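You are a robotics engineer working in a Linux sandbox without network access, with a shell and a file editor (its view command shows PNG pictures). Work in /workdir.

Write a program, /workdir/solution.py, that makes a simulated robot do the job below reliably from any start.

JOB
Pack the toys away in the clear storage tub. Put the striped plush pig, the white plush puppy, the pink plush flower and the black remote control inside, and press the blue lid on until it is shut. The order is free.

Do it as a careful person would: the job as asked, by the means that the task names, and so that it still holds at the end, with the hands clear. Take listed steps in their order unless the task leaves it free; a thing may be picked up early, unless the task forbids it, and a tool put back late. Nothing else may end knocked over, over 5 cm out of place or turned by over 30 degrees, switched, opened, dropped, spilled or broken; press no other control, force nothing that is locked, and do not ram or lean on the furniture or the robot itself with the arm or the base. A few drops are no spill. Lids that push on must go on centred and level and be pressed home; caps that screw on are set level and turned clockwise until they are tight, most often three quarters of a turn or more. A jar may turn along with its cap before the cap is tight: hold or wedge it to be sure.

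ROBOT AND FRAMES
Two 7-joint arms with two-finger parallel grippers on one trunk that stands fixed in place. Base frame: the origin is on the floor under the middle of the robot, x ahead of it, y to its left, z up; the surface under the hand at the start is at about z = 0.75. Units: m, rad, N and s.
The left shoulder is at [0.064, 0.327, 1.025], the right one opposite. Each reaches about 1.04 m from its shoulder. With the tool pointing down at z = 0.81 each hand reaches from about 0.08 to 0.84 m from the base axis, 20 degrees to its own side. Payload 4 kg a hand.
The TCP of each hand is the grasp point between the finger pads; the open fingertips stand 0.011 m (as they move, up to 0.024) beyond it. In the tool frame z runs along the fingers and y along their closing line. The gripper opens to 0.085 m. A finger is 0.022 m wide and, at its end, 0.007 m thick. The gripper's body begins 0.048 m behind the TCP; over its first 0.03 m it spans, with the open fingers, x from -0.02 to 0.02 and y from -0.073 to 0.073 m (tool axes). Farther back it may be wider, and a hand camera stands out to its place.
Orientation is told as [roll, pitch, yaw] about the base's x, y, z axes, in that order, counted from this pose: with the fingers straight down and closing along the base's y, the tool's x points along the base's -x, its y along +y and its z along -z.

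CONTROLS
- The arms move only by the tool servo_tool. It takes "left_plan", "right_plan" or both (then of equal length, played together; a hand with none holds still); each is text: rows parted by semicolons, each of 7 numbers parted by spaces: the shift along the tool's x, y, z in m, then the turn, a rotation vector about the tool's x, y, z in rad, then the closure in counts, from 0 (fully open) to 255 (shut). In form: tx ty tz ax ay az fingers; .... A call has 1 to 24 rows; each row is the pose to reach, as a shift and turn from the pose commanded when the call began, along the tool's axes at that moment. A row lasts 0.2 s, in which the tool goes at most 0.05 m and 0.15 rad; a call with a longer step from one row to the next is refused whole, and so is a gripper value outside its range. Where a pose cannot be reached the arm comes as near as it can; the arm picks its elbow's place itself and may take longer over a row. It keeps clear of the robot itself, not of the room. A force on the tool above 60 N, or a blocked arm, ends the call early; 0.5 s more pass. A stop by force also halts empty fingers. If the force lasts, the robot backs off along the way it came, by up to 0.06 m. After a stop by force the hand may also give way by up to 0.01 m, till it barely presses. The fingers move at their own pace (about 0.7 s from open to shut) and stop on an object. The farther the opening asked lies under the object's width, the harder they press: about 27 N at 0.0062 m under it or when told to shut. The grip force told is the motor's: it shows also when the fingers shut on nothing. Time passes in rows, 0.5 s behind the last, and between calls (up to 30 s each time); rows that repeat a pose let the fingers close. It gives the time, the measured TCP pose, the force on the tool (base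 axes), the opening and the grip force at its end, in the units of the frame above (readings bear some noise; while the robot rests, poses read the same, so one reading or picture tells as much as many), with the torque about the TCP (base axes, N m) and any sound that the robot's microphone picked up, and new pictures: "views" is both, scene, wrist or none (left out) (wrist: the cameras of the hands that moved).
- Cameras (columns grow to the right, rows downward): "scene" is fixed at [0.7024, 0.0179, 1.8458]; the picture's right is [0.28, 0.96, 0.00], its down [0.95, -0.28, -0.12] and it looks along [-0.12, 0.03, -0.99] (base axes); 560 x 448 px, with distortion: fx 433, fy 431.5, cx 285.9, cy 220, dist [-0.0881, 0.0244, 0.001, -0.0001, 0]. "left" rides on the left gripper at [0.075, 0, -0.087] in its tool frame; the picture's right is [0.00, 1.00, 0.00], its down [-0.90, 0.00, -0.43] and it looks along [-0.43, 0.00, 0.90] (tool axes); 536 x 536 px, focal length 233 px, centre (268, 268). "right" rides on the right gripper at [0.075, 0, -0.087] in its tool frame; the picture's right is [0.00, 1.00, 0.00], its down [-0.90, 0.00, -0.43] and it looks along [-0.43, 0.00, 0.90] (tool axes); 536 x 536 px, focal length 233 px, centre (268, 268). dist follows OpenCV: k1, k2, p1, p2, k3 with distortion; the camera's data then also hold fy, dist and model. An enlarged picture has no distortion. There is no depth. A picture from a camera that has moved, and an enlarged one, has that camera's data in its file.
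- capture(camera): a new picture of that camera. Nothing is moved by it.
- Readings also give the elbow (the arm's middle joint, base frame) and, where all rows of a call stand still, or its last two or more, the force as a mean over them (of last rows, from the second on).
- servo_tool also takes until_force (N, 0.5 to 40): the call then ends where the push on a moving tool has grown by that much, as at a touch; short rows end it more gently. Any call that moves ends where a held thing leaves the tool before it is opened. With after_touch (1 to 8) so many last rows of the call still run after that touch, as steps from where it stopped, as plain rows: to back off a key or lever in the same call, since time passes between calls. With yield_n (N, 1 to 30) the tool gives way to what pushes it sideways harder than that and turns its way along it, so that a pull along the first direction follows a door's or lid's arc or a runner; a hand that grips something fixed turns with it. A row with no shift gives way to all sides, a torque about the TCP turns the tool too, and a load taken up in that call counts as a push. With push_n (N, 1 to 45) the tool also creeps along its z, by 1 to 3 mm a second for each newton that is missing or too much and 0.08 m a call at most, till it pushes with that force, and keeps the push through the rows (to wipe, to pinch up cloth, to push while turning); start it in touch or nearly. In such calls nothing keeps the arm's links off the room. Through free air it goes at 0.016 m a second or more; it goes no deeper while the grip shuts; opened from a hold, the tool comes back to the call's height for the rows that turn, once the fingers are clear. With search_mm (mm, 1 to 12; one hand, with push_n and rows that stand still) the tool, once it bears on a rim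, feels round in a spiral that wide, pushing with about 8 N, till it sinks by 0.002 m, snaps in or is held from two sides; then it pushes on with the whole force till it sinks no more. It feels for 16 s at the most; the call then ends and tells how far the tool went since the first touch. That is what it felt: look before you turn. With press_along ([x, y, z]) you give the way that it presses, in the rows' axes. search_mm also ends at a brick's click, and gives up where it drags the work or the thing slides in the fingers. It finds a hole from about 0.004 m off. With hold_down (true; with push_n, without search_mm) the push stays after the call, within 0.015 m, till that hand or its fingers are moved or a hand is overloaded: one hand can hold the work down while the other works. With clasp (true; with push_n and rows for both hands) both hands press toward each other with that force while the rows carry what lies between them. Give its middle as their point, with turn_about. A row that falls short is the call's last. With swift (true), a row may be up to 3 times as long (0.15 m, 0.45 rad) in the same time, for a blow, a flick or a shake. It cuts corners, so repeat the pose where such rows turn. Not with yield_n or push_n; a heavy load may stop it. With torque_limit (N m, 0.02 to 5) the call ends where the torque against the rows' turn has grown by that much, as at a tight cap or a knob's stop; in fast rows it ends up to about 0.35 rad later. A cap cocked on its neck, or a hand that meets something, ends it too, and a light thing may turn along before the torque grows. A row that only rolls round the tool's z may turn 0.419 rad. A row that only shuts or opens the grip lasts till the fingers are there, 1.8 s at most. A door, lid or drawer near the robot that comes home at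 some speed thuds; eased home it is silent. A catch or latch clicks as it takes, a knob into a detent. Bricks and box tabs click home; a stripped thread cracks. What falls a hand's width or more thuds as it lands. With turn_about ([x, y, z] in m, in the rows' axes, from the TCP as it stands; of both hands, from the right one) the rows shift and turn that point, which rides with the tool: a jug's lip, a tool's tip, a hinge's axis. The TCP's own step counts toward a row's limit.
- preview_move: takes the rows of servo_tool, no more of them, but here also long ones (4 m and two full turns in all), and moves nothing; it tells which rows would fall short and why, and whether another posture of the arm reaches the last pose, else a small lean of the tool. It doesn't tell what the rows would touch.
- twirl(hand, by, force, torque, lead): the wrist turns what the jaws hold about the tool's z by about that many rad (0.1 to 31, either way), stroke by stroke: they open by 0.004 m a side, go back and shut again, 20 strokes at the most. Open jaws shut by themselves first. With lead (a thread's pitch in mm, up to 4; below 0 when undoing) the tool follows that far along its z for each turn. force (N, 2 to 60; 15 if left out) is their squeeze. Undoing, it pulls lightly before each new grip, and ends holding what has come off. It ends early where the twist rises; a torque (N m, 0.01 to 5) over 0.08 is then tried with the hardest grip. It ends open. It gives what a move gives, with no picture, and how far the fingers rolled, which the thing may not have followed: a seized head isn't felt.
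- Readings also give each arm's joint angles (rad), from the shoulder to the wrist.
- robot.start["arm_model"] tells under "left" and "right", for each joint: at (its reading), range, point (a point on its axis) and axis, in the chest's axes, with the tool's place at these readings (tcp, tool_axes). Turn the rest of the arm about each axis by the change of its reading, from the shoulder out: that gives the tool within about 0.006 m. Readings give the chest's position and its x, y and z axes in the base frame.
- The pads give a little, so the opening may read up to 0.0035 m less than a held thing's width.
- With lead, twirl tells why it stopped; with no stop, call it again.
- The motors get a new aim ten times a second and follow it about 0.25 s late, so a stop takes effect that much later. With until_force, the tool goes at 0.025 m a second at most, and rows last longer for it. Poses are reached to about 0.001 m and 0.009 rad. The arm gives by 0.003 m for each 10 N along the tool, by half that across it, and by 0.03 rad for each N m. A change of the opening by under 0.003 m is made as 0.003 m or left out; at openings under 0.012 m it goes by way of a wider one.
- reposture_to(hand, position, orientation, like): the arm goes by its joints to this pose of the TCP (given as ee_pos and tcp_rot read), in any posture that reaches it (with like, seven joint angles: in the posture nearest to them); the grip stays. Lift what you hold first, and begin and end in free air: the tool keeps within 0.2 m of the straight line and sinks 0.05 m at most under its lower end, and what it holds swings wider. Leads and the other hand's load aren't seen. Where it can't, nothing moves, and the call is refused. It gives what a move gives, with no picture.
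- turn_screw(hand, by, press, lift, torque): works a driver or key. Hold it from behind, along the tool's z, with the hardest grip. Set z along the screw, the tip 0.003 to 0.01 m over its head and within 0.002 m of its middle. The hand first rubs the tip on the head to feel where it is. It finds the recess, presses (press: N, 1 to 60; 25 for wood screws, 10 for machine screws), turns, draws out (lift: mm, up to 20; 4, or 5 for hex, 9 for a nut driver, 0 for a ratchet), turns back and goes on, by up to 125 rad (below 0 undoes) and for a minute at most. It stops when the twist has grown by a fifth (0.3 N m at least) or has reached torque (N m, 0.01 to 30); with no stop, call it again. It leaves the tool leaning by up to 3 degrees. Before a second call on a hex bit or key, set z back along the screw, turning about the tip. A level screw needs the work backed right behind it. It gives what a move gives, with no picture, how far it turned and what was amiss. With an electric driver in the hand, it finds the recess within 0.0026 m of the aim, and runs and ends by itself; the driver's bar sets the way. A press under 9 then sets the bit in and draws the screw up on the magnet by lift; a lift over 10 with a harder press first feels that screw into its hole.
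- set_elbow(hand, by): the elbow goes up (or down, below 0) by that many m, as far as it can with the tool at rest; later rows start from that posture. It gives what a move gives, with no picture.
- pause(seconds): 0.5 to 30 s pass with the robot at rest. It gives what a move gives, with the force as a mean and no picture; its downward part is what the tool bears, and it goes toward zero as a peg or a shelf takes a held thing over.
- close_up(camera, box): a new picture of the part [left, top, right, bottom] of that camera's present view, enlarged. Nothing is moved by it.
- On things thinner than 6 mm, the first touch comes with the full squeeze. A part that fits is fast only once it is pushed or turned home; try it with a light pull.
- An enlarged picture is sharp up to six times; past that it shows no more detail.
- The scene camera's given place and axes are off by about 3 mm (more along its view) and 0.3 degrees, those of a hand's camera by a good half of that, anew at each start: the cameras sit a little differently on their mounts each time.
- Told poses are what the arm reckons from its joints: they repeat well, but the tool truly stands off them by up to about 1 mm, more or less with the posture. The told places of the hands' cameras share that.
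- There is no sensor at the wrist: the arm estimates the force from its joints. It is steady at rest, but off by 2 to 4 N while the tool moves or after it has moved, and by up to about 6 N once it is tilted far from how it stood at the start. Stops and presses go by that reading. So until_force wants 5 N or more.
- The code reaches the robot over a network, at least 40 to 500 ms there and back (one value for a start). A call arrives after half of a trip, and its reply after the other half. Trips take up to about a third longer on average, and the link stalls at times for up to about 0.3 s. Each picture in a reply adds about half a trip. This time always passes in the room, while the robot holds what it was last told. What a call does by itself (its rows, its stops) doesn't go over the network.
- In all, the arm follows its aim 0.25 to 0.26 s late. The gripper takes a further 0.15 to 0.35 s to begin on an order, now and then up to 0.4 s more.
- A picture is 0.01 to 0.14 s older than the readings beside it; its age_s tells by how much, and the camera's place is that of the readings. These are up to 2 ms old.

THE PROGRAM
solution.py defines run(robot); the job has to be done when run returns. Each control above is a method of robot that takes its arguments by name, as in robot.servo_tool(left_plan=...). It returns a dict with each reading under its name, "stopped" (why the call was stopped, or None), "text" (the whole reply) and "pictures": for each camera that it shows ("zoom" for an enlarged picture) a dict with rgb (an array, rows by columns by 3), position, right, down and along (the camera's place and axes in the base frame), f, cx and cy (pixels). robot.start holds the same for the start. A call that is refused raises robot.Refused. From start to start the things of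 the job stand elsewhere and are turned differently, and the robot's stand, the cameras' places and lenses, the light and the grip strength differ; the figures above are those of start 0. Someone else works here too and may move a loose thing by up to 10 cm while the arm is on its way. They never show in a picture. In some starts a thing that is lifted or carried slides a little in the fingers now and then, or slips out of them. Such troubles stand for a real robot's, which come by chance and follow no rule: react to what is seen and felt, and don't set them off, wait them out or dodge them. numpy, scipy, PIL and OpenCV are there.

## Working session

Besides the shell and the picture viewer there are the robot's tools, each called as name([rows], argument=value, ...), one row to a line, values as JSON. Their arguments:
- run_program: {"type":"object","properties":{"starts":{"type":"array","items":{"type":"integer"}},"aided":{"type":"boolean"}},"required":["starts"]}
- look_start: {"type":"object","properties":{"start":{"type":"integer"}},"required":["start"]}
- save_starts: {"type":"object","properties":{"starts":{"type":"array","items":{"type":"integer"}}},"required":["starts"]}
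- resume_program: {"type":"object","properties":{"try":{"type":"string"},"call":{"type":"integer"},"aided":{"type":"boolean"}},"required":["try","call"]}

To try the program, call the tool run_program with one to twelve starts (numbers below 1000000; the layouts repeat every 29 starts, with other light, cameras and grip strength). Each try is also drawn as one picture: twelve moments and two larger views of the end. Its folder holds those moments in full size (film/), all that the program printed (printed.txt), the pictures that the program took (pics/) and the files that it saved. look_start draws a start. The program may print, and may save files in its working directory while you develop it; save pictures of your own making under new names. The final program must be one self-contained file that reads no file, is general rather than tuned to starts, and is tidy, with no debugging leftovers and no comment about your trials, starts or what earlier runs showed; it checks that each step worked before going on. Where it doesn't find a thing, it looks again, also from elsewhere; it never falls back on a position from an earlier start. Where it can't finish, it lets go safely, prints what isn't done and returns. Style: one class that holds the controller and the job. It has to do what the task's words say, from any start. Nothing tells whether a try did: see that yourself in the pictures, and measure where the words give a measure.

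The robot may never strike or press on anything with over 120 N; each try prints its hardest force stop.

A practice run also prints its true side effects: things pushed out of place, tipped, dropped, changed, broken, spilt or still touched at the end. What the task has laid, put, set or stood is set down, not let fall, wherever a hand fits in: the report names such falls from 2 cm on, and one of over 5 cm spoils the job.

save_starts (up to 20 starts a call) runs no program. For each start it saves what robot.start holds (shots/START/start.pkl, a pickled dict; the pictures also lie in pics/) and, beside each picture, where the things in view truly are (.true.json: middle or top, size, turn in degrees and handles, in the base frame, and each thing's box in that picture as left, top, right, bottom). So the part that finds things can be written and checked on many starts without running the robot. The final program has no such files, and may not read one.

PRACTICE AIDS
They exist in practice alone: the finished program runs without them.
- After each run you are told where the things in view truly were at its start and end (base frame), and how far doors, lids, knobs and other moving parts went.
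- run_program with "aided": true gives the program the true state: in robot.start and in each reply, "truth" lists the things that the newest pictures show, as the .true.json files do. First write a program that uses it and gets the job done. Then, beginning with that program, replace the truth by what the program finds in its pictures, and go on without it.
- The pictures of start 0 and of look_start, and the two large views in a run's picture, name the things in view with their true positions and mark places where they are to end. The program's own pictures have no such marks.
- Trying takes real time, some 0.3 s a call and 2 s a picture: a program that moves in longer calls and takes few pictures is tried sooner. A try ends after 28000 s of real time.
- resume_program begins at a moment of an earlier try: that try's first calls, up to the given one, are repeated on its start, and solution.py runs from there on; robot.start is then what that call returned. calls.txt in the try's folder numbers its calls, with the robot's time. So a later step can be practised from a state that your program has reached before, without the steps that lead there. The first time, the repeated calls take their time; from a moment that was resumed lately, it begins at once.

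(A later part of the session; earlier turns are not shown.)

run_program(starts=[32,34,36,37,39,40,41,42], aided=true)

```text
start 32: the program ran to its end; ended at 315 s after 137 calls; force stops 0; side effects: remote was dropped, not set down; picture: runs/053_start32/film.png
truly, at the start (base frame, m): remote control middle [0.352, -0.008, 0.761], turned -169.0 degrees; storage tub top [0.677, 0.37, 0.753], turned 69.0 degrees; striped plush pig middle [0.45, -0.104, 0.776]; storage tub middle [0.677, 0.37, 0.802], turned 69.0 degrees; plush puppy middle [0.79, 0.081, 0.768]; plush flower middle [0.642, -0.049, 0.768]; drive stick middle [0.31, -0.02, 0.787], turned to -0.0 degrees (shut 0.0, open 25.0); light button middle [0.384, 0.017, 0.764], slid to -0.0 (shut 0.0, open 0.003); artificial plant middle [0.633, 0.084, 0.781], turned -129.0 degrees
truly, at the end (base frame, m): remote control middle [0.673, 0.317, 0.768], turned -10.0 degrees; striped plush pig middle [0.698, 0.32, 0.808]; storage tub middle [0.681, 0.367, 0.802], turned 70.0 degrees; plush puppy middle [0.645, 0.376, 0.794]; plush flower middle [0.687, 0.392, 0.77]; tub lid middle [0.681, 0.367, 0.854], turned -110.0 degrees; light button middle [0.638, 0.325, 0.788], slid to -0.0 (shut 0.0, open 0.003); front wheels middle [0.9, 0.496, 0.781], turned to 6.0 degrees (shut 0.0, open 360.0); cover screw middle [0.9, 0.517, 0.79], turned -90.0 degrees; battery cover middle [0.9, 0.544, 0.794], turned -90.0 degrees; radio car middle [0.9, 0.548, 0.773], turned -90.0 degrees; artificial plant middle [0.633, 0.084, 0.781], turned -129.0 degrees; rear wheels middle [0.9, 0.599, 0.788], turned to 0.0 degrees (shut 0.0, open 360.0)
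truly, parts that move: drive stick turns from 0 (shut) to 25 (open) degrees: -0 at the start, -0.1 to 0.1 on the way, 0 at the end; light button slides from 0 (shut) to 3 (open) mm: -0 at the start, -0 to -0 on the way, -0 at the end; front wheels turns from 0 (shut) to 360 (open) degrees: 6 at the start, 6 to 6 on the way, 6 at the end; rear wheels turns from 0 (shut) to 360 (open) degrees: 0 at the start, 0 to 0 on the way, 0 at the end; clear pencil case lid turns from 0 (shut) to 115 (open) degrees: -0 at the start, -0 to -0 on the way, -0 at the end; blue pencil case lid turns from 0 (shut) to 115 (open) degrees: -0 at the start, -0 to -0 on the way, -0 at the end; test button slides from 0 (shut) to 3 (open) mm: -0 at the start, -0 to -0 on the way, -0 at the end; pink box lid turns from 0 (shut) to 115 (open) degrees: -0 at the start, -0 to -0 on the way, -0 at the end
picks 4 surveys 4 stowlooks 5 drags 1 pushes 1 presses 1 takes 1 stick 0 refused 0 lost 0 short 0 | The toys are in the tub and the lid is shut. 
DROP remote 0.61 rel [-0.071 -0.019] ; DROP puppy 0.79 rel [-0.048  0.022]

start 34: the program ran to its end; ended at 326 s after 138 calls; force stops 0; side effects: none; picture: runs/053_start34/film.png
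truly, at the start (base frame, m): remote control middle [0.269, 0.191, 0.761], turned -3.0 degrees; storage tub top [0.539, 0.351, 0.753], turned -150.0 degrees; striped plush pig middle [0.4, -0.104, 0.776]; storage tub middle [0.539, 0.351, 0.802], turned -150.0 degrees; plush puppy middle [0.74, 0.081, 0.768]; plush flower middle [0.592, -0.049, 0.768]; drive stick middle [0.313, 0.193, 0.787], turned to -0.0 degrees (shut 0.0, open 25.0); artificial plant middle [0.583, 0.084, 0.781], turned -129.0 degrees; light button middle [0.232, 0.174, 0.764], slid to -0.0 (shut 0.0, open 0.003)
truly, at the end (base frame, m): remote control middle [0.539, 0.387, 0.768], turned 177.0 degrees; storage tub top [0.543, 0.337, 0.753], turned -149.0 degrees; striped plush pig middle [0.551, 0.279, 0.779]; storage tub middle [0.543, 0.337, 0.802], turned -149.0 degrees; plush puppy middle [0.496, 0.338, 0.814]; plush flower middle [0.518, 0.342, 0.78]; tub lid middle [0.542, 0.337, 0.854], turned -149.0 degrees; light button middle [0.574, 0.383, 0.788], slid to -0.0 (shut 0.0, open 0.003); artificial plant middle [0.583, 0.084, 0.781], turned -129.0 degrees
truly, parts that move: drive stick turns from 0 (shut) to 25 (open) degrees: -0 at the start, -0.1 to 2.5 on the way, 0.5 at the end; light button slides from 0 (shut) to 3 (open) mm: -0 at the start, -0 to -0 on the way, -0 at the end; clear pencil case lid turns from 0 (shut) to 115 (open) degrees: -0 at the start, -0 to -0 on the way, -0 at the end; blue pencil case lid turns from 0 (shut) to 115 (open) degrees: -0 at the start, -0 to -0 on the way, -0 at the end; front wheels turns from 0 (shut) to 360 (open) degrees: 6 at the start, 6 to 6 on the way, 6 at the end; pink box lid turns from 0 (shut) to 115 (open) degrees: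 -0 at the start, -0 to -0 on the way, -0 at the end
picks 4 surveys 4 stowlooks 5 drags 1 pushes 1 presses 1 takes 1 stick 0 refused 0 lost 0 short 0 | The toys are in the tub and the lid is shut. 
DROP remote 0.18 rel [-0.089 -0.011] ; DROP puppy 0.46 rel [-0.102 -0.001]

start 36: the program ran to its end; ended at 342 s after 135 calls; force stops 0; side effects: remote was dropped, not set down; picture: runs/053_start36/film.png
truly, at the start (base frame, m): remote control middle [0.336, 0.385, 0.761], turned -87.0 degrees; storage tub top [0.589, 0.372, 0.753], turned 28.0 degrees; striped plush pig middle [0.4, -0.104, 0.776]; storage tub middle [0.589, 0.372, 0.802], turned 28.0 degrees; plush puppy middle [0.74, 0.081, 0.768]; plush flower middle [0.592, -0.049, 0.768]; drive stick middle [0.342, 0.341, 0.787], turned to -0.0 degrees (shut 0.0, open 25.0)
truly, at the end (base frame, m): remote control middle [0.616, 0.339, 0.776], turned -32.0 degrees; striped plush pig middle [0.517, 0.387, 0.814]; storage tub middle [0.588, 0.36, 0.802], turned 30.0 degrees; plush puppy middle [0.618, 0.379, 0.8]; plush flower middle [0.556, 0.388, 0.781]; tub lid middle [0.587, 0.359, 0.854], turned -151.0 degrees; artificial plant middle [0.583, 0.084, 0.781], turned -129.0 degrees; front wheels middle [0.85, 0.496, 0.781], turned to 6.0 degrees (shut 0.0, open 360.0); battery cover middle [0.85, 0.544, 0.794], turned -90.0 degrees; radio car middle [0.85, 0.548, 0.773], turned -90.0 degrees; rear wheels middle [0.85, 0.599, 0.788], turned to 0.0 degrees (shut 0.0, open 360.0)
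truly, parts that move: drive stick turns from 0 (shut) to 25 (open) degrees: -0 at the start, -0.1 to 8.5 on the way, 1.6 at the end; light button slides from 0 (shut) to 3 (open) mm: -0 at the start, -0 to -0 on the way, -0 at the end; front wheels turns from 0 (shut) to 360 (open) degrees: 6 at the start, 6 to 6 on the way, 6 at the end; clear pencil case lid turns from 0 (shut) to 115 (open) degrees: -0 at the start, -0 to -0 on the way, -0 at the end; blue pencil case lid turns from 0 (shut) to 115 (open) degrees: -0 at the start, -0 to -0 on the way, -0 at the end; rear wheels turns from 0 (shut) to 360 (open) degrees: 0 at the start, 0 to 0 on the way, 0 at the end; test button slides from 0 (shut) to 3 (open) mm: -0 at the start, -0 to -0 on the way, -0 at the end; pink box lid turns from 0 (shut) to 115 (open) degrees: -0 at the start, -0 to -0 on the way, -0 at the end
picks 4 surveys 4 stowlooks 5 drags 1 pushes 1 presses 1 takes 1 stick 9 refused 0 lost 0 short 0 | The toys are in the tub and the lid is shut. 
DROP remote 0.31 rel [-0.1   -0.017] ; DROP pig 0.5 rel [-0.064 -0.008]

start 37: the program ran to its end; ended at 313 s after 134 calls; force stops 0; side effects: remote was dropped, not set down; picture: runs/053_start37/film.png
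truly, at the start (base frame, m): remote control middle [0.469, 0.166, 0.761], turned 34.0 degrees; storage tub top [0.698, 0.371, 0.753], turned -154.0 degrees; striped plush pig middle [0.5, -0.154, 0.776]; storage tub middle [0.698, 0.371, 0.802], turned -154.0 degrees; plush puppy middle [0.84, 0.031, 0.768]; plush flower middle [0.692, -0.099, 0.768]; drive stick middle [0.503, 0.194, 0.787], turned to -0.0 degrees (shut 0.0, open 25.0)
truly, at the end (base frame, m): remote control middle [0.704, 0.417, 0.768], turned 174.0 degrees; striped plush pig middle [0.705, 0.31, 0.779]; storage tub middle [0.7, 0.372, 0.802], turned -154.0 degrees; plush puppy middle [0.647, 0.375, 0.812]; plush flower middle [0.677, 0.381, 0.782]; tub lid middle [0.699, 0.372, 0.854], turned -153.0 degrees; light button middle [0.739, 0.411, 0.788], slid to -0.0 (shut 0.0, open 0.003); cover screw middle [0.95, 0.467, 0.79], turned -90.0 degrees; front wheels middle [0.95, 0.446, 0.781], turned to 6.0 degrees (shut 0.0, open 360.0); battery cover middle [0.95, 0.494, 0.794], turned -90.0 degrees; radio car middle [0.95, 0.498, 0.773], turned -90.0 degrees; rear wheels middle [0.95, 0.549, 0.788], turned to 0.0 degrees (shut 0.0, open 360.0); artificial plant middle [0.683, 0.034, 0.781], turned -129.0 degrees
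truly, parts that move: drive stick turns from 0 (shut) to 25 (open) degrees: -0 at the start, -0.7 to 0.3 on the way, -0.4 at the end; light button slides from 0 (shut) to 3 (open) mm: -0 at the start, -0 to -0 on the way, -0 at the end; front wheels turns from 0 (shut) to 360 (open) degrees: 6 at the start, 6 to 6 on the way, 6 at the end; rear wheels turns from 0 (shut) to 360 (open) degrees: 0 at the start, 0 to 0 on the way, 0 at the end; clear pencil case lid turns from 0 (shut) to 115 (open) degrees: -0 at the start, -0 to -0 on the way, -0 at the end; blue pencil case lid turns from 0 (shut) to 115 (open) degrees: -0 at the start, -0 to -0 on the way, -0 at the end; green box lid turns from 0 (shut) to 115 (open) degrees: -0 at the start, -0 to -0 on the way, -0 at the end; pink box lid turns from 0 (shut) to 115 (open) degrees: -0 at the start, -0 to -0 on the way, -0 at the end
picks 4 surveys 4 stowlooks 5 drags 1 pushes 1 presses 1 takes 1 stick 0 refused 0 lost 0 short 0 | The toys are in the tub and the lid is shut. 
DROP remote 0.5 rel [-0.077 -0.024] ; DROP puppy 0.62 rel [-0.083 -0.002]

start 39: the program ran to its end; ended at 318 s after 139 calls; force stops 0; side effects: remote was dropped, not set down; picture: runs/053_start39/film.png
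truly, at the start (base frame, m): remote control middle [0.413, -0.038, 0.761], turned 18.0 degrees; storage tub top [0.792, 0.284, 0.753], turned 5.0 degrees; striped plush pig middle [0.4, -0.154, 0.776]; storage tub middle [0.792, 0.284, 0.802], turned 5.0 degrees; plush puppy middle [0.74, 0.031, 0.768]; plush flower middle [0.592, -0.099, 0.768]; drive stick middle [0.454, -0.021, 0.787], turned to -0.0 degrees (shut 0.0, open 25.0)
truly, at the end (base frame, m): remote control middle [0.795, 0.262, 0.772], turned 152.0 degrees; striped plush pig middle [0.773, 0.215, 0.779]; storage tub middle [0.79, 0.276, 0.802], turned 9.0 degrees; plush puppy middle [0.784, 0.32, 0.792]; plush flower middle [0.858, 0.292, 0.798]; tub lid middle [0.788, 0.274, 0.854], turned -171.0 degrees; front wheels middle [0.85, 0.446, 0.781], turned to 6.0 degrees (shut 0.0, open 360.0); cover screw middle [0.85, 0.467, 0.79], turned -90.0 degrees; battery cover middle [0.85, 0.494, 0.794], turned -90.0 degrees; radio car middle [0.85, 0.498, 0.773], turned -90.0 degrees; rear wheels middle [0.85, 0.549, 0.788], turned to 0.0 degrees (shut 0.0, open 360.0); artificial plant middle [0.583, 0.034, 0.781], turned -129.0 degrees; clear pencil case lid middle [0.944, -0.065, 0.776], turned to -0.0 degrees (shut 0.0, open 115.0); screwdriver middle [0.948, -0.087, 0.76], turned -90.0 degrees; clear pencil case middle [0.946, -0.065, 0.76], turned -91.0 degrees
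truly, parts that move: drive stick turns from 0 (shut) to 25 (open) degrees: -0 at the start, -0.1 to 0.4 on the way, 0.2 at the end; light button slides from 0 (shut) to 3 (open) mm: -0 at the start, -0 to -0 on the way, -0 at the end; front wheels turns from 0 (shut) to 360 (open) degrees: 6 at the start, 6 to 6 on the way, 6 at the end; rear wheels turns from 0 (shut) to 360 (open) degrees: 0 at the start, 0 to 0 on the way, 0 at the end; clear pencil case lid turns from 0 (shut) to 115 (open) degrees: -0 at the start, -0 to -0 on the way, -0 at the end; blue pencil case lid turns from 0 (shut) to 115 (open) degrees: -0 at the start, -0 to -0 on the way, -0 at the end; pink box lid turns from 0 (shut) to 115 (open) degrees: -0 at the start, -0 to -0 on the way, -0 at the end
picks 4 surveys 5 stowlooks 5 drags 1 pushes 1 presses 1 takes 1 stick 0 refused 0 lost 0 short 0 | The toys are in the tub and the lid is shut. 
DROP remote 0.46 rel [-0.086 -0.008] ; DROP flower 0.62 rel [-0.059  0.016]

start 40: the program ran to its end; ended at 339 s after 164 calls; force stops 0; side effects: remote was dropped, not set down; picture: runs/053_start40/film.png
truly, at the start (base frame, m): remote control middle [0.37, 0.127, 0.761], turned 104.0 degrees; storage tub top [0.61, 0.368, 0.753], turned 82.0 degrees; striped plush pig middle [0.4, -0.054, 0.776]; storage tub middle [0.61, 0.368, 0.802], turned 82.0 degrees; plush puppy middle [0.74, 0.131, 0.768]; plush flower middle [0.592, 0.001, 0.768]; drive stick middle [0.355, 0.169, 0.787], turned to -0.0 degrees (shut 0.0, open 25.0)
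truly, at the end (base frame, m): remote control middle [0.392, 0.398, 0.769], turned -2.0 degrees; striped plush pig middle [0.633, 0.308, 0.779]; storage tub middle [0.611, 0.368, 0.802], turned 82.0 degrees; plush puppy middle [0.627, 0.38, 0.802]; plush flower middle [0.612, 0.39, 0.77]; tub lid middle [0.61, 0.364, 0.854], turned -98.0 degrees; drive stick middle [0.436, 0.372, 0.769], turned to 0.2 degrees (shut 0.0, open 25.0); artificial plant middle [0.583, 0.134, 0.781], turned -129.0 degrees; front wheels middle [0.85, 0.546, 0.781], turned to 6.0 degrees (shut 0.0, open 360.0); battery cover middle [0.85, 0.594, 0.794], turned -90.0 degrees; radio car middle [0.85, 0.598, 0.773], turned -90.0 degrees; rear wheels middle [0.85, 0.649, 0.788], turned to 0.0 degrees (shut 0.0, open 360.0)
truly, parts that move: drive stick turns from 0 (shut) to 25 (open) degrees: -0 at the start, -0 to 0.2 on the way, 0.2 at the end; light button slides from 0 (shut) to 3 (open) mm: -0 at the start, -0 to -0 on the way, -0 at the end; clear pencil case lid turns from 0 (shut) to 115 (open) degrees: -0 at the start, -0 to -0 on the way, -0 at the end; blue pencil case lid turns from 0 (shut) to 115 (open) degrees: -0 at the start, -0 to -0 on the way, -0 at the end; front wheels turns from 0 (shut) to 360 (open) degrees: 6 at the start, 6 to 6 on the way, 6 at the end; rear wheels turns from 0 (shut) to 360 (open) degrees: 0 at the start, 0 to 0 on the way, 0 at the end; pink box lid turns from 0 (shut) to 115 (open) degrees: -0 at the start, -0 to -0 on the way, -0 at the end
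picks 5 surveys 5 stowlooks 6 drags 1 pushes 1 presses 1 takes 1 stick 0 refused 0 lost 0 short 0 | The toys are in the tub and the lid is shut. 
DROP remote 0.17 rel [-0.136 -0.014] ; DROP pig 0.21 rel [-0.12  -0.017]

start 41: the program ran to its end; ended at 277 s after 135 calls; force stops 0; side effects: remote was dropped, not set down; picture: runs/053_start41/film.png
truly, at the start (base frame, m): remote control middle [0.458, 0.076, 0.761], turned -112.0 degrees; storage tub top [0.636, 0.429, 0.753], turned -164.0 degrees; striped plush pig middle [0.5, -0.054, 0.776]; storage tub middle [0.636, 0.429, 0.802], turned -164.0 degrees; plush puppy middle [0.84, 0.131, 0.768]; plush flower middle [0.692, 0.001, 0.768]; drive stick middle [0.445, 0.034, 0.787], turned to -0.0 degrees (shut 0.0, open 25.0); light button middle [0.454, 0.116, 0.764], slid to -0.0 (shut 0.0, open 0.003); artificial plant middle [0.683, 0.134, 0.781], turned -129.0 degrees
truly, at the end (base frame, m): remote control middle [0.626, 0.393, 0.764], turned 26.0 degrees; striped plush pig middle [0.619, 0.372, 0.802]; storage tub middle [0.632, 0.426, 0.802], turned -165.0 degrees; plush puppy middle [0.652, 0.447, 0.793]; plush flower middle [0.595, 0.45, 0.77]; tub lid middle [0.635, 0.43, 0.854], turned -75.0 degrees; artificial plant middle [0.683, 0.134, 0.781], turned -129.0 degrees; front wheels middle [0.95, 0.546, 0.781], turned to 6.0 degrees (shut 0.0, open 360.0); cover screw middle [0.95, 0.567, 0.79], turned -90.0 degrees; battery cover middle [0.95, 0.594, 0.794], turned -90.0 degrees; radio car middle [0.95, 0.598, 0.773], turned -90.0 degrees; rear wheels middle [0.95, 0.65, 0.788], turned to 0.0 degrees (shut 0.0, open 360.0)
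truly, parts that move: drive stick turns from 0 (shut) to 25 (open) degrees: -0 at the start, -0.4 to -0 on the way, -0.3 at the end; light button slides from 0 (shut) to 3 (open) mm: -0 at the start, -0 to -0 on the way, -0 at the end; front wheels turns from 0 (shut) to 360 (open) degrees: 6 at the start, 6 to 6 on the way, 6 at the end; clear pencil case lid turns from 0 (shut) to 115 (open) degrees: -0 at the start, -0 to -0 on the way, -0 at the end; blue pencil case lid turns from 0 (shut) to 115 (open) degrees: -0 at the start, -0 to -0 on the way, -0 at the end; rear wheels turns from 0 (shut) to 360 (open) degrees: 0 at the start, 0 to 0 on the way, 0 at the end; pink box lid turns from 0 (shut) to 115 (open) degrees: -0 at the start, -0 to -0 on the way, -0 at the end
picks 4 surveys 4 stowlooks 5 drags 1 pushes 1 presses 1 takes 1 stick 0 refused 0 lost 0 short 0 | The toys are in the tub and the lid is shut. 
DROP remote 0.72 rel [-0.042 -0.03 ] ; DROP flower 0.6 rel [-0.061 -0.   ]

start 42: the program ran to its end; ended at 323 s after 147 calls; force stops 0; side effects: remote was dropped, not set down; picture: runs/053_start42/film.png
truly, at the start (base frame, m): remote control middle [0.269, 0.042, 0.761], turned 82.0 degrees; storage tub top [0.643, 0.338, 0.753], turned 113.0 degrees; striped plush pig middle [0.45, -0.104, 0.776]; storage tub middle [0.643, 0.338, 0.802], turned 113.0 degrees; plush puppy middle [0.79, 0.081, 0.768]; plush flower middle [0.642, -0.049, 0.768]; light button middle [0.282, 0.004, 0.764], slid to -0.0 (shut 0.0, open 0.003); drive stick middle [0.271, 0.086, 0.787], turned to -0.0 degrees (shut 0.0, open 25.0); artificial plant middle [0.633, 0.084, 0.781], turned -129.0 degrees
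truly, at the end (base frame, m): remote control middle [0.617, 0.332, 0.764], turned 32.0 degrees; storage tub top [0.641, 0.335, 0.753], turned 113.0 degrees; striped plush pig middle [0.687, 0.3, 0.779]; storage tub middle [0.641, 0.335, 0.802], turned 113.0 degrees; plush puppy middle [0.666, 0.368, 0.8]; plush flower middle [0.601, 0.396, 0.797]; tub lid middle [0.641, 0.335, 0.854], turned -157.0 degrees; light button middle [0.596, 0.298, 0.767], slid to -0.0 (shut 0.0, open 0.003); artificial plant middle [0.633, 0.084, 0.781], turned -129.0 degrees; front wheels middle [0.9, 0.496, 0.781], turned to 6.0 degrees (shut 0.0, open 360.0); battery cover middle [0.9, 0.544, 0.794], turned -90.0 degrees; radio car middle [0.9, 0.548, 0.773], turned -90.0 degrees; rear wheels middle [0.9, 0.599, 0.788], turned to 0.0 degrees (shut 0.0, open 360.0)
truly, parts that move: light button slides from 0 (shut) to 3 (open) mm: -0 at the start, -0 to -0 on the way, -0 at the end; drive stick turns from 0 (shut) to 25 (open) degrees: -0 at the start, -3.5 to 0.3 on the way, -0.3 at the end; front wheels turns from 0 (shut) to 360 (open) degrees: 6 at the start, 6 to 6 on the way, 6 at the end; clear pencil case lid turns from 0 (shut) to 115 (open) degrees: -0 at the start, -0 to -0 on the way, -0 at the end; blue pencil case lid turns from 0 (shut) to 115 (open) degrees: -0 at the start, -0 to -0 on the way, -0 at the end; rear wheels turns from 0 (shut) to 360 (open) degrees: 0 at the start, 0 to 0 on the way, 0 at the end; pink box lid turns from 0 (shut) to 115 (open) degrees: -0 at the start, -0 to -0 on the way, -0 at the end
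picks 6 surveys 4 stowlooks 5 drags 1 pushes 1 presses 1 takes 1 stick 1 refused 0 lost 0 short 0 | The toys are in the tub and the lid is shut. 
DROP remote 0.6 rel [-0.059 -0.019] ; DROP flower 0.45 rel [-0.086  0.008]
```

```bash
cd /workdir; wc -l dev/main.py; sed -n 1,330p dev/main.py
```

```text
939 dev/main.py
"""Packs the remote, flower, pig and puppy into the clear tub and presses the blue lid shut.

The left hand lays each toy into its own place in the tub.  The lid is too wide and flat to be
pinched from above, so the right hand slides it part way over the table's edge, takes it by its
faces, lays it on the rim and slides it home.  The left hand then presses it down.

A thing's place is (x, y, yaw) in the base frame; a hand's pose is a point and a rotation matrix.
"""
from itertools import product

import cv2
import numpy as np
from numpy.linalg import norm
from scipy import fft, ndimage, optimize
from scipy.spatial.transform import Rotation

UP = np.array([0.0, 0.0, 1.0])
TOOL_DOWN = np.diag([-1.0, 1.0, -1.0])
TABLE = 0.75
RIM = TABLE + 0.104
LID_THICKNESS = 0.011
LID_SEATED = RIM + 0.006
WORK_AREA = ((0.12, -0.62), (1.06, 0.76))
WRIST_LENGTH = 0.31
ARM_LENGTH = 0.725
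PARKED = {'left': ((0.2, 0.7, 1.1), 1.2), 'right': ((0.2, -0.65, 1.1), -1.2)}
LEVEL_POSTURE = (-1.3, 1.2, 0.1, 1.5, 2.3, -1.8, 1.3)

# Rounded squares: half width and exponent.
OUTLINES = {'tub': (0.111, 3.2), 'lid': (0.1152, 3.3)}
# What a hand must keep clear of: half length, half width, corner radius and height.
BULK = {
    'tub': (0.112, 0.112, 0.07, 0.104), 'plant': (0.06, 0.045, 0.04, 0.08),
    'puppy': (0.07, 0.05, 0.04, 0.04), 'flower': (0.055, 0.055, 0.055, 0.035),
    'pig': (0.055, 0.03, 0.025, 0.05), 'remote': (0.06, 0.018, 0.01, 0.04),
}

# How things look from above: the height of their outline, their symmetry, the mix of log
# colours that sets them off from wood, and their patches as (colour, x, y, half length,
# half width, exponent, turn).
WOOD, WHITE, PINK = (112, 86, 45), (180, 180, 175), (170, 143, 151)
YELLOW, SOOT, SKIN = (160, 153, 105), (45, 40, 25), (170, 130, 115)
RED_BUTTON = (-0.0365, -0.018)
LOOKS = {
    'puppy': (TABLE + 0.022, 1, (0, 0, 0.6), [
        (WHITE, 0.032, 0, 0.036, 0.048, 2, 0), (WHITE, -0.04, 0, 0.043, 0.029, 3, 0),
        (WHITE, 0.036, 0.062, 0.011, 0.02, 2, 0), (WHITE, -0.028, 0.038, 0.022, 0.011, 2, -0.6),
        (WHITE, 0.036, -0.062, 0.011, 0.02, 2, 0), (WHITE, -0.028, -0.038, 0.022, 0.011, 2, 0.6)]),
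    'flower': (TABLE + 0.018, 5, (1.6, -3, 1.6), [(PINK, 0, 0, 0.036, 0.036, 2, 0)] + [
        (PINK, 0.035 * np.cos(a), 0.035 * np.sin(a), 0.022, 0.022, 2, 0)
        for a in np.radians(range(36, 360, 72))]),
    'pig': (TABLE + 0.035, 1, (-0.7, 1.1, 0.9), [
        ((190, 100, 110), -0.052, 0, 0.01, 0.013, 2, 0), (YELLOW, -0.018, 0, 0.031, 0.028, 2.4, 0),
        ((70, 52, 44), 0.026, 0, 0.025, 0.027, 2.6, 0), (WHITE, 0.001, 0, 0.004, 0.03, 4, 0),
        (SOOT, -0.006, 0, 0.0035, 0.03, 4, 0), (SOOT, -0.02, 0, 0.0035, 0.028, 4, 0),
        (SKIN, 0.028, 0.017, 0.01, 0.007, 2, 0.3), (SKIN, 0.028, -0.017, 0.01, 0.007, 2, -0.3)]),
    'remote': (TABLE + 0.018, 1, (1.7, 0, -0.3), [
        ((60, 60, 60), 0, 0, 0.06, 0.016, 8, 0), ((200, 75, 45), *RED_BUTTON, 0.007, 0.005, 2, 0),
        (YELLOW, 0.043, 0.002, 0.007, 0.007, 2, 0)]),
    'plant': (TABLE + 0.04, 1, (-1.8, 1.6, 0.5), [
        ((37, 80, 31), 0.014, 0, 0.027, 0.046, 2.4, 0), (WHITE, -0.032, 0, 0.025, 0.03, 4, 0)]),
    'lid': (TABLE + 0.007, 4, (-0.6, 0, 0.6), [((26, 62, 92), 0, 0, 0.1152, 0.1152, 3.3, 0)]),
    'tub': (RIM, 4, (-3, 0, 4), [((125, 108, 85), 0, 0, 0.111, 0.111, 3.2, 0)]),
}
CHROMA = np.array([[1, -1, 0], [0, -1, 1]], np.float32)
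SURE = {'puppy': 0.22, 'flower': 0.2, 'pig': 0.2, 'remote': 0.24, 'plant': 0.1, 'lid': 0.35, 'tub': 0.42}

# How a toy is taken: the point along its own axis, a lead along the hand's heading, the number
# of headings that fit it, the opening and the hand's usual lean.
GRASPS = {
    'remote': (0.0, 0.0, 2, 0.065, 0.25), 'flower': (0.0, 0.012, 5, 0.085, 0.3),
    'pig': (0.0, 0.0, 2, 0.085, 0.25), 'puppy': (-0.028, 0.0, 2, 0.085, 0.4),
}
# Where it is laid: the hand's place along and across the tub, the height of what it lies on,
# the hand's sideways lean and the opening that frees it.
SLOTS = {
    'remote': (0.0, -0.037, 0.005, -0.2, 0.042), 'flower': (0.012, 0.02, 0.011, 0.15, 0.085),
    'pig': (-0.028, -0.04, 0.031, -0.25, 0.061), 'puppy': (-0.02, 0.02, 0.041, 0.0, 0.061),
}
EMPTY_GRIP = 0.006
LID_HEADING = np.radians(58)
LID_BITE = 0.026
LID_SHORT = 0.03
LID_DROOP = 0.004


class Packer:
    def __init__(self, robot):
        self.robot = robot
        self.state = robot.start
        self.arms = {hand: self.read_arm(robot.start, hand) for hand in PARKED}
        self.opening = {hand: 0.085 for hand in PARKED}
        self.places = {}
        self.templates = {}
        self.slipped = set()
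        self.packed = set()
        self.first_scene = self.scene = None
        self.stick_side = 1
        self.edges = None
        self.bias = np.zeros(3)
        self.snapped = False

    # Geometry

    @staticmethod
    def toward(angle):
        return np.array([np.cos(angle), np.sin(angle), 0.0])

    @staticmethod
    def wrap(angle, period=2 * np.pi):
        return (angle + period / 2) % period - period / 2

    @staticmethod
    def point(place, z):
        return np.array([place[0], place[1], z])

    @staticmethod
    def downward(heading, lean=0.0, roll=0.0):
        """A hand that points down, its camera toward `heading`, its tips leaning that way."""
        return Rotation.from_euler('ZXY', [heading, roll, -lean]).as_matrix() @ np.diag([1.0, -1, -1])

    def level(self, heading):
        """A hand that points level toward `heading`, one finger above the other."""
        return np.column_stack([self.toward(heading + np.pi / 2), UP, self.toward(heading)])

    @staticmethod
    def radius(half, power, angle):
        """From the middle of a rounded square to its outline."""
        return half / (abs(np.cos(angle)) ** power + abs(np.sin(angle)) ** power) ** (1 / power)

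    @staticmethod
    def tip_length(opening):
        return 0.0238 - 0.0128 * (opening / 0.085) ** 2.5

    def tip_drop(self, axes, opening):
        """How far the lowest corner of the fingertips lies under the TCP."""
        return abs(axes[2]) @ [0.011, opening / 2 + 0.007, self.tip_length(opening)]

    def clearance(self, tcp, axes, opening, skip=()):
        """The least gap between a hand, taken as a set of balls, and the known things."""
        balls = np.array(
            [(0, side * y, z, r) for side in (-1, 1) for y, z, r in (
                (opening / 2 + 0.003, 0.005, 0.01), (opening / 2 + 0.012, -0.03, 0.012),
                (0.042 + opening / 6, -0.065, 0.018))]
            + [(0.075, 0, -0.095, 0.025), (0, 0, -0.09, 0.04), (0, 0, -0.15, 0.05),
               (0, 0, -0.22, 0.05), (0, 0, -0.3, 0.05)])
        points = tcp + balls[:, :3] @ axes.T
        least = 1.0
        for name, (x, y, yaw) in self.places.items():
            if name in BULK and name not in skip:
                length, width, corner, height = BULK[name]
                local = (points[:, 0] - x + 1j * (points[:, 1] - y)) * np.exp(-1j * yaw)
                beyond = np.maximum([abs(local.real) - length + corner, abs(local.imag) - width + corner], 0)
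                aside, above = norm(beyond, axis=0) - corner, points[:, 2] - TABLE - height
                gap = np.where((aside > 0) & (above > 0), np.hypot(aside, above), np.maximum(aside, above))
                least = min(least, (gap - balls[:, 3]).min())
        return least

    # Arm model

    @staticmethod
    def read_arm(start, hand):
        model, chest = start['arm_model'][hand], np.array(start['chest axes']).T
        origin = np.array(start['chest position'])
        spins = np.array(model['axis']) @ chest.T
        return {'at': np.array(model['at']), 'range': np.array(model['range']),
                'points': np.array(model['point']) @ chest.T + origin,
                'spins': spins / norm(spins, axis=1)[:, None],
                'tcp': chest @ model['tcp'] + origin,
                'axes': Rotation.from_matrix(chest @ np.array(model['tool_axes']).T).as_matrix()}

    def forward(self, hand, joints):
        """The TCP's pose at these joint angles, and its Jacobian."""
        arm = self.arms[hand]
        turns = Rotation.from_rotvec(arm['spins'] * (joints - arm['at'])[:, None]).as_matrix()
        turn, shift, points, spins = np.eye(3), np.zeros(3), [], []
        for point, spin, step in zip(arm['points'], arm['spins'], turns):
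            points.append(turn @ point + shift)
            spins.append(turn @ spin)
            turn = turn @ step
            shift = points[-1] - turn @ point
        tcp = turn @ arm['tcp'] + shift
        jacobian = np.vstack([np.cross(spins, tcp - points).T, WRIST_LENGTH * np.transpose(spins)])
        return tcp, turn @ arm['axes'], jacobian

    def bearing(self, hand, place):
        shoulder = self.arms[hand]['points'][1]
        return np.arctan2(place[1] - shoulder[1], place[0] - shoulder[0])

    def within_reach(self, hand, tcp, axes):
        return 0.27 < norm(tcp - WRIST_LENGTH * axes[:, 2] - self.arms[hand]['points'][1]) < ARM_LENGTH

    def posture(self, hand, tcp, axes, seed=None):
        """Joint angles with the elbow up that reach the pose, or None."""
        arm = self.arms[hand]
        if seed is None:
            sense, bearing = arm['spins'][0][2], self.bearing(hand, tcp - WRIST_LENGTH * axes[:, 2])
            twist = self.wrap(np.arctan2(axes[1, 0], axes[0, 0]) - bearing)
            seed = (sense * bearing, 0.6, 0, 1.2, 0, 1.2, sense * twist)
        joints, (low, high) = np.array(seed, float), (arm['range'] + [0.06, -0.06]).T
        for _ in range(60):
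            place, turn, jacobian = self.forward(hand, joints)
            miss = np.r_[tcp - place, WRIST_LENGTH * Rotation.from_matrix(axes @ turn.T).as_rotvec()]
            if norm(miss) < 3e-4:
                return joints
            for _ in range(2):
                step = jacobian.T @ np.linalg.solve(jacobian @ jacobian.T + 4e-4 * np.eye(6), miss)
                jacobian[:, (joints <= low) & (step < 0) | (joints >= high) & (step > 0)] = 0
            joints = np.clip(joints + step * min(1, 0.4 / abs(step).max()), low, high)
        return None

    # Motion

    def pose(self, hand):
        turn = Rotation.from_euler('xyz', self.state[hand + '_tcp_rot']).as_matrix()
        return np.array(self.state[hand + '_ee_pos']), turn @ TOOL_DOWN

    def width(self, hand):
        return self.state[hand + '_gripper_width']

    def holds(self, hand):
        return self.opening[hand] == 0 and self.width(hand) > EMPTY_GRIP

    def call(self, control, **arguments):
        """Calls a control of the robot, and listens for the lid's snap."""
        reply = getattr(self.robot, control)(**arguments)
        self.snapped |= 'snap' in str(reply.get('heard'))
        return reply

    def servo(self, hand, rows, **options):
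        """Plays rows of (shift, turn, opening), given in base axes; tells whether all of them ran."""
        axes = self.pose(hand)[1]
        plan = []
        for shift, turn, opening in rows:
            counts = np.interp(opening, [0, 0.018, 0.028, 0.0417, 0.0651, 0.0792, 0.085],
                               [255, 200, 170, 130, 60, 20, 0])
            plan.append(' '.join(f'{value:.5f}' for value in (*shift @ axes, *turn @ axes)) + f' {counts:.0f}')
        self.opening[hand] = rows[-1][2]
        self.state = self.call('servo_tool', **{hand + '_plan': '; '.join(plan)}, **options)
        return not self.state['stopped']

    def shift(self, hand, shift, turn=(0, 0, 0), step=0.045, **options):
        """A straight move from the pose last commanded."""
        shift, turn = np.asarray(shift, float), np.asarray(turn, float)
        count = int(max(norm(shift) / step, norm(turn) / 0.14)) + 1
        for done in range(0, count, 24):
            parts = np.arange(1, min(count - done, 24) + 1) / count
            if not self.servo(hand, [(shift * k, turn * k, self.opening[hand]) for k in parts], **options):
                return False
        return True

    def move(self, hand, tcp, axes=None, **options):
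        """A straight move to a pose; tells whether the hand got there."""
        here, now = self.pose(hand)
        turn = Rotation.from_matrix((now if axes is None else axes) @ now.T).as_rotvec()
        return self.shift(hand, tcp - here, turn, **options) and norm(self.pose(hand)[0] - tcp) < 0.015

    def swing(self, hand, tcp, axes, seed=None):
        """A move by the joints through free air, into a posture with the elbow up."""
        joints = self.posture(hand, tcp, axes, seed)
        joints = seed if joints is None else joints.tolist()
        like = {'like': list(joints)} if joints else {}
        angles = Rotation.from_matrix(axes @ TOOL_DOWN.T).as_euler('xyz')
        try:
            self.state = self.call(
                'reposture_to', hand=hand, position=[float(v) for v in tcp], orientation=angles.tolist(), **like)
        except self.robot.Refused:
            return self.move(hand, tcp, axes)
        return norm(self.pose(hand)[0] - tcp) < 0.015

    def grip(self, hand, opening):
        self.servo(hand, [(np.zeros(3), np.zeros(3), opening)])

    def rise(self, hand, z=0.97):
        """Up into free air; a hand that leans down also draws back a little."""
        tcp, axes = self.pose(hand)
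        if tcp[2] < z - 0.005:
            self.shift(hand, (z - tcp[2]) * (UP - 0.8 * self.point(axes[:, 2], 0) * abs(axes[2, 2])), step=0.035)

    def park(self, hand):
        tcp, heading = PARKED[hand]
        if norm(self.pose(hand)[0] - tcp) > 0.02:
            self.rise(hand)
            self.swing(hand, np.array(tcp), self.downward(heading))

    # Vision

    def picture(self, camera):
        picture = self.call('capture', camera=camera)['pictures'][camera]
        if camera != 'scene':
            rows, columns = np.indices(picture['rgb'].shape[:2])
            aside = abs(columns - picture['cx']) - 1000 * self.width(camera)
            below = rows - picture['cy']
            picture['gripper'] = (below > 140) | (aside > -10) & (below > 15 + 0.5 * np.maximum(aside - 35, 0))
        return picture

    def enlarged(self, point, half):
        """An enlarged part of the scene camera's view round a point."""
        scene = self.scene
        size = np.array(scene['rgb'].shape[1::-1])
        reach = half * scene['f'] / norm(point - scene['position'])
        middle = np.clip(self.project(scene, point), reach, size - reach)
        box = [int(v) for v in (*(middle - reach), *(middle + reach))]
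        return self.call('close_up', camera='scene', box=box)['pictures']['zoom']

    @staticmethod
    def project(picture, points):
        rays = points - picture['position']
        depth = np.maximum(rays @ picture['along'], 1e-3)
        x, y = rays @ picture['right'] / depth, rays @ picture['down'] / depth
        if picture.get('dist') is not None:
            k1, k2, p1, p2, k3 = picture['dist']
            r = np.minimum(x * x + y * y, 1.5)
            gain = 1 + k1 * r + k2 * r * r + k3 * r ** 3
            x, y = (x * gain + 2 * p1 * x * y + p2 * (r + 2 * x * x),
                    y * gain + 2 * p2 * x * y + p1 * (r + 2 * y * y))
        return np.stack([picture['cx'] + picture['f'] * x,
                         picture['cy'] + picture.get('fy', picture['f']) * y], -1)

    def plan_view(self, picture, z, low, high, cell):
        """Log colours of the level plane at height z (rows along x), and where it is in sight."""
        x, y = np.meshgrid(np.arange(low[0], high[0], cell), np.arange(low[1], high[1], cell), indexing='ij')
        u, v = np.float32(self.project(picture, np.dstack([x, y, np.full_like(x, z)]))).transpose(2, 0, 1)
        blur = max(0.4, 0.4 * cell * picture['f'] / max(picture['position'][2] - z, 0.1))
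        rgb = cv2.remap(cv2.GaussianBlur(picture['rgb'], (0, 0), blur), u, v, cv2.INTER_LINEAR,
                        borderMode=cv2.BORDER_REPLICATE)
        free = ~picture.get('gripper', np.zeros(picture['rgb'].shape[:2], bool))
        sight = cv2.remap(np.uint8(free), u, v, cv2.INTER_NEAREST)
        return np.log(np.float32(rgb) + 12), cv2.erode(sight, np.ones((5, 5))) > 0
```

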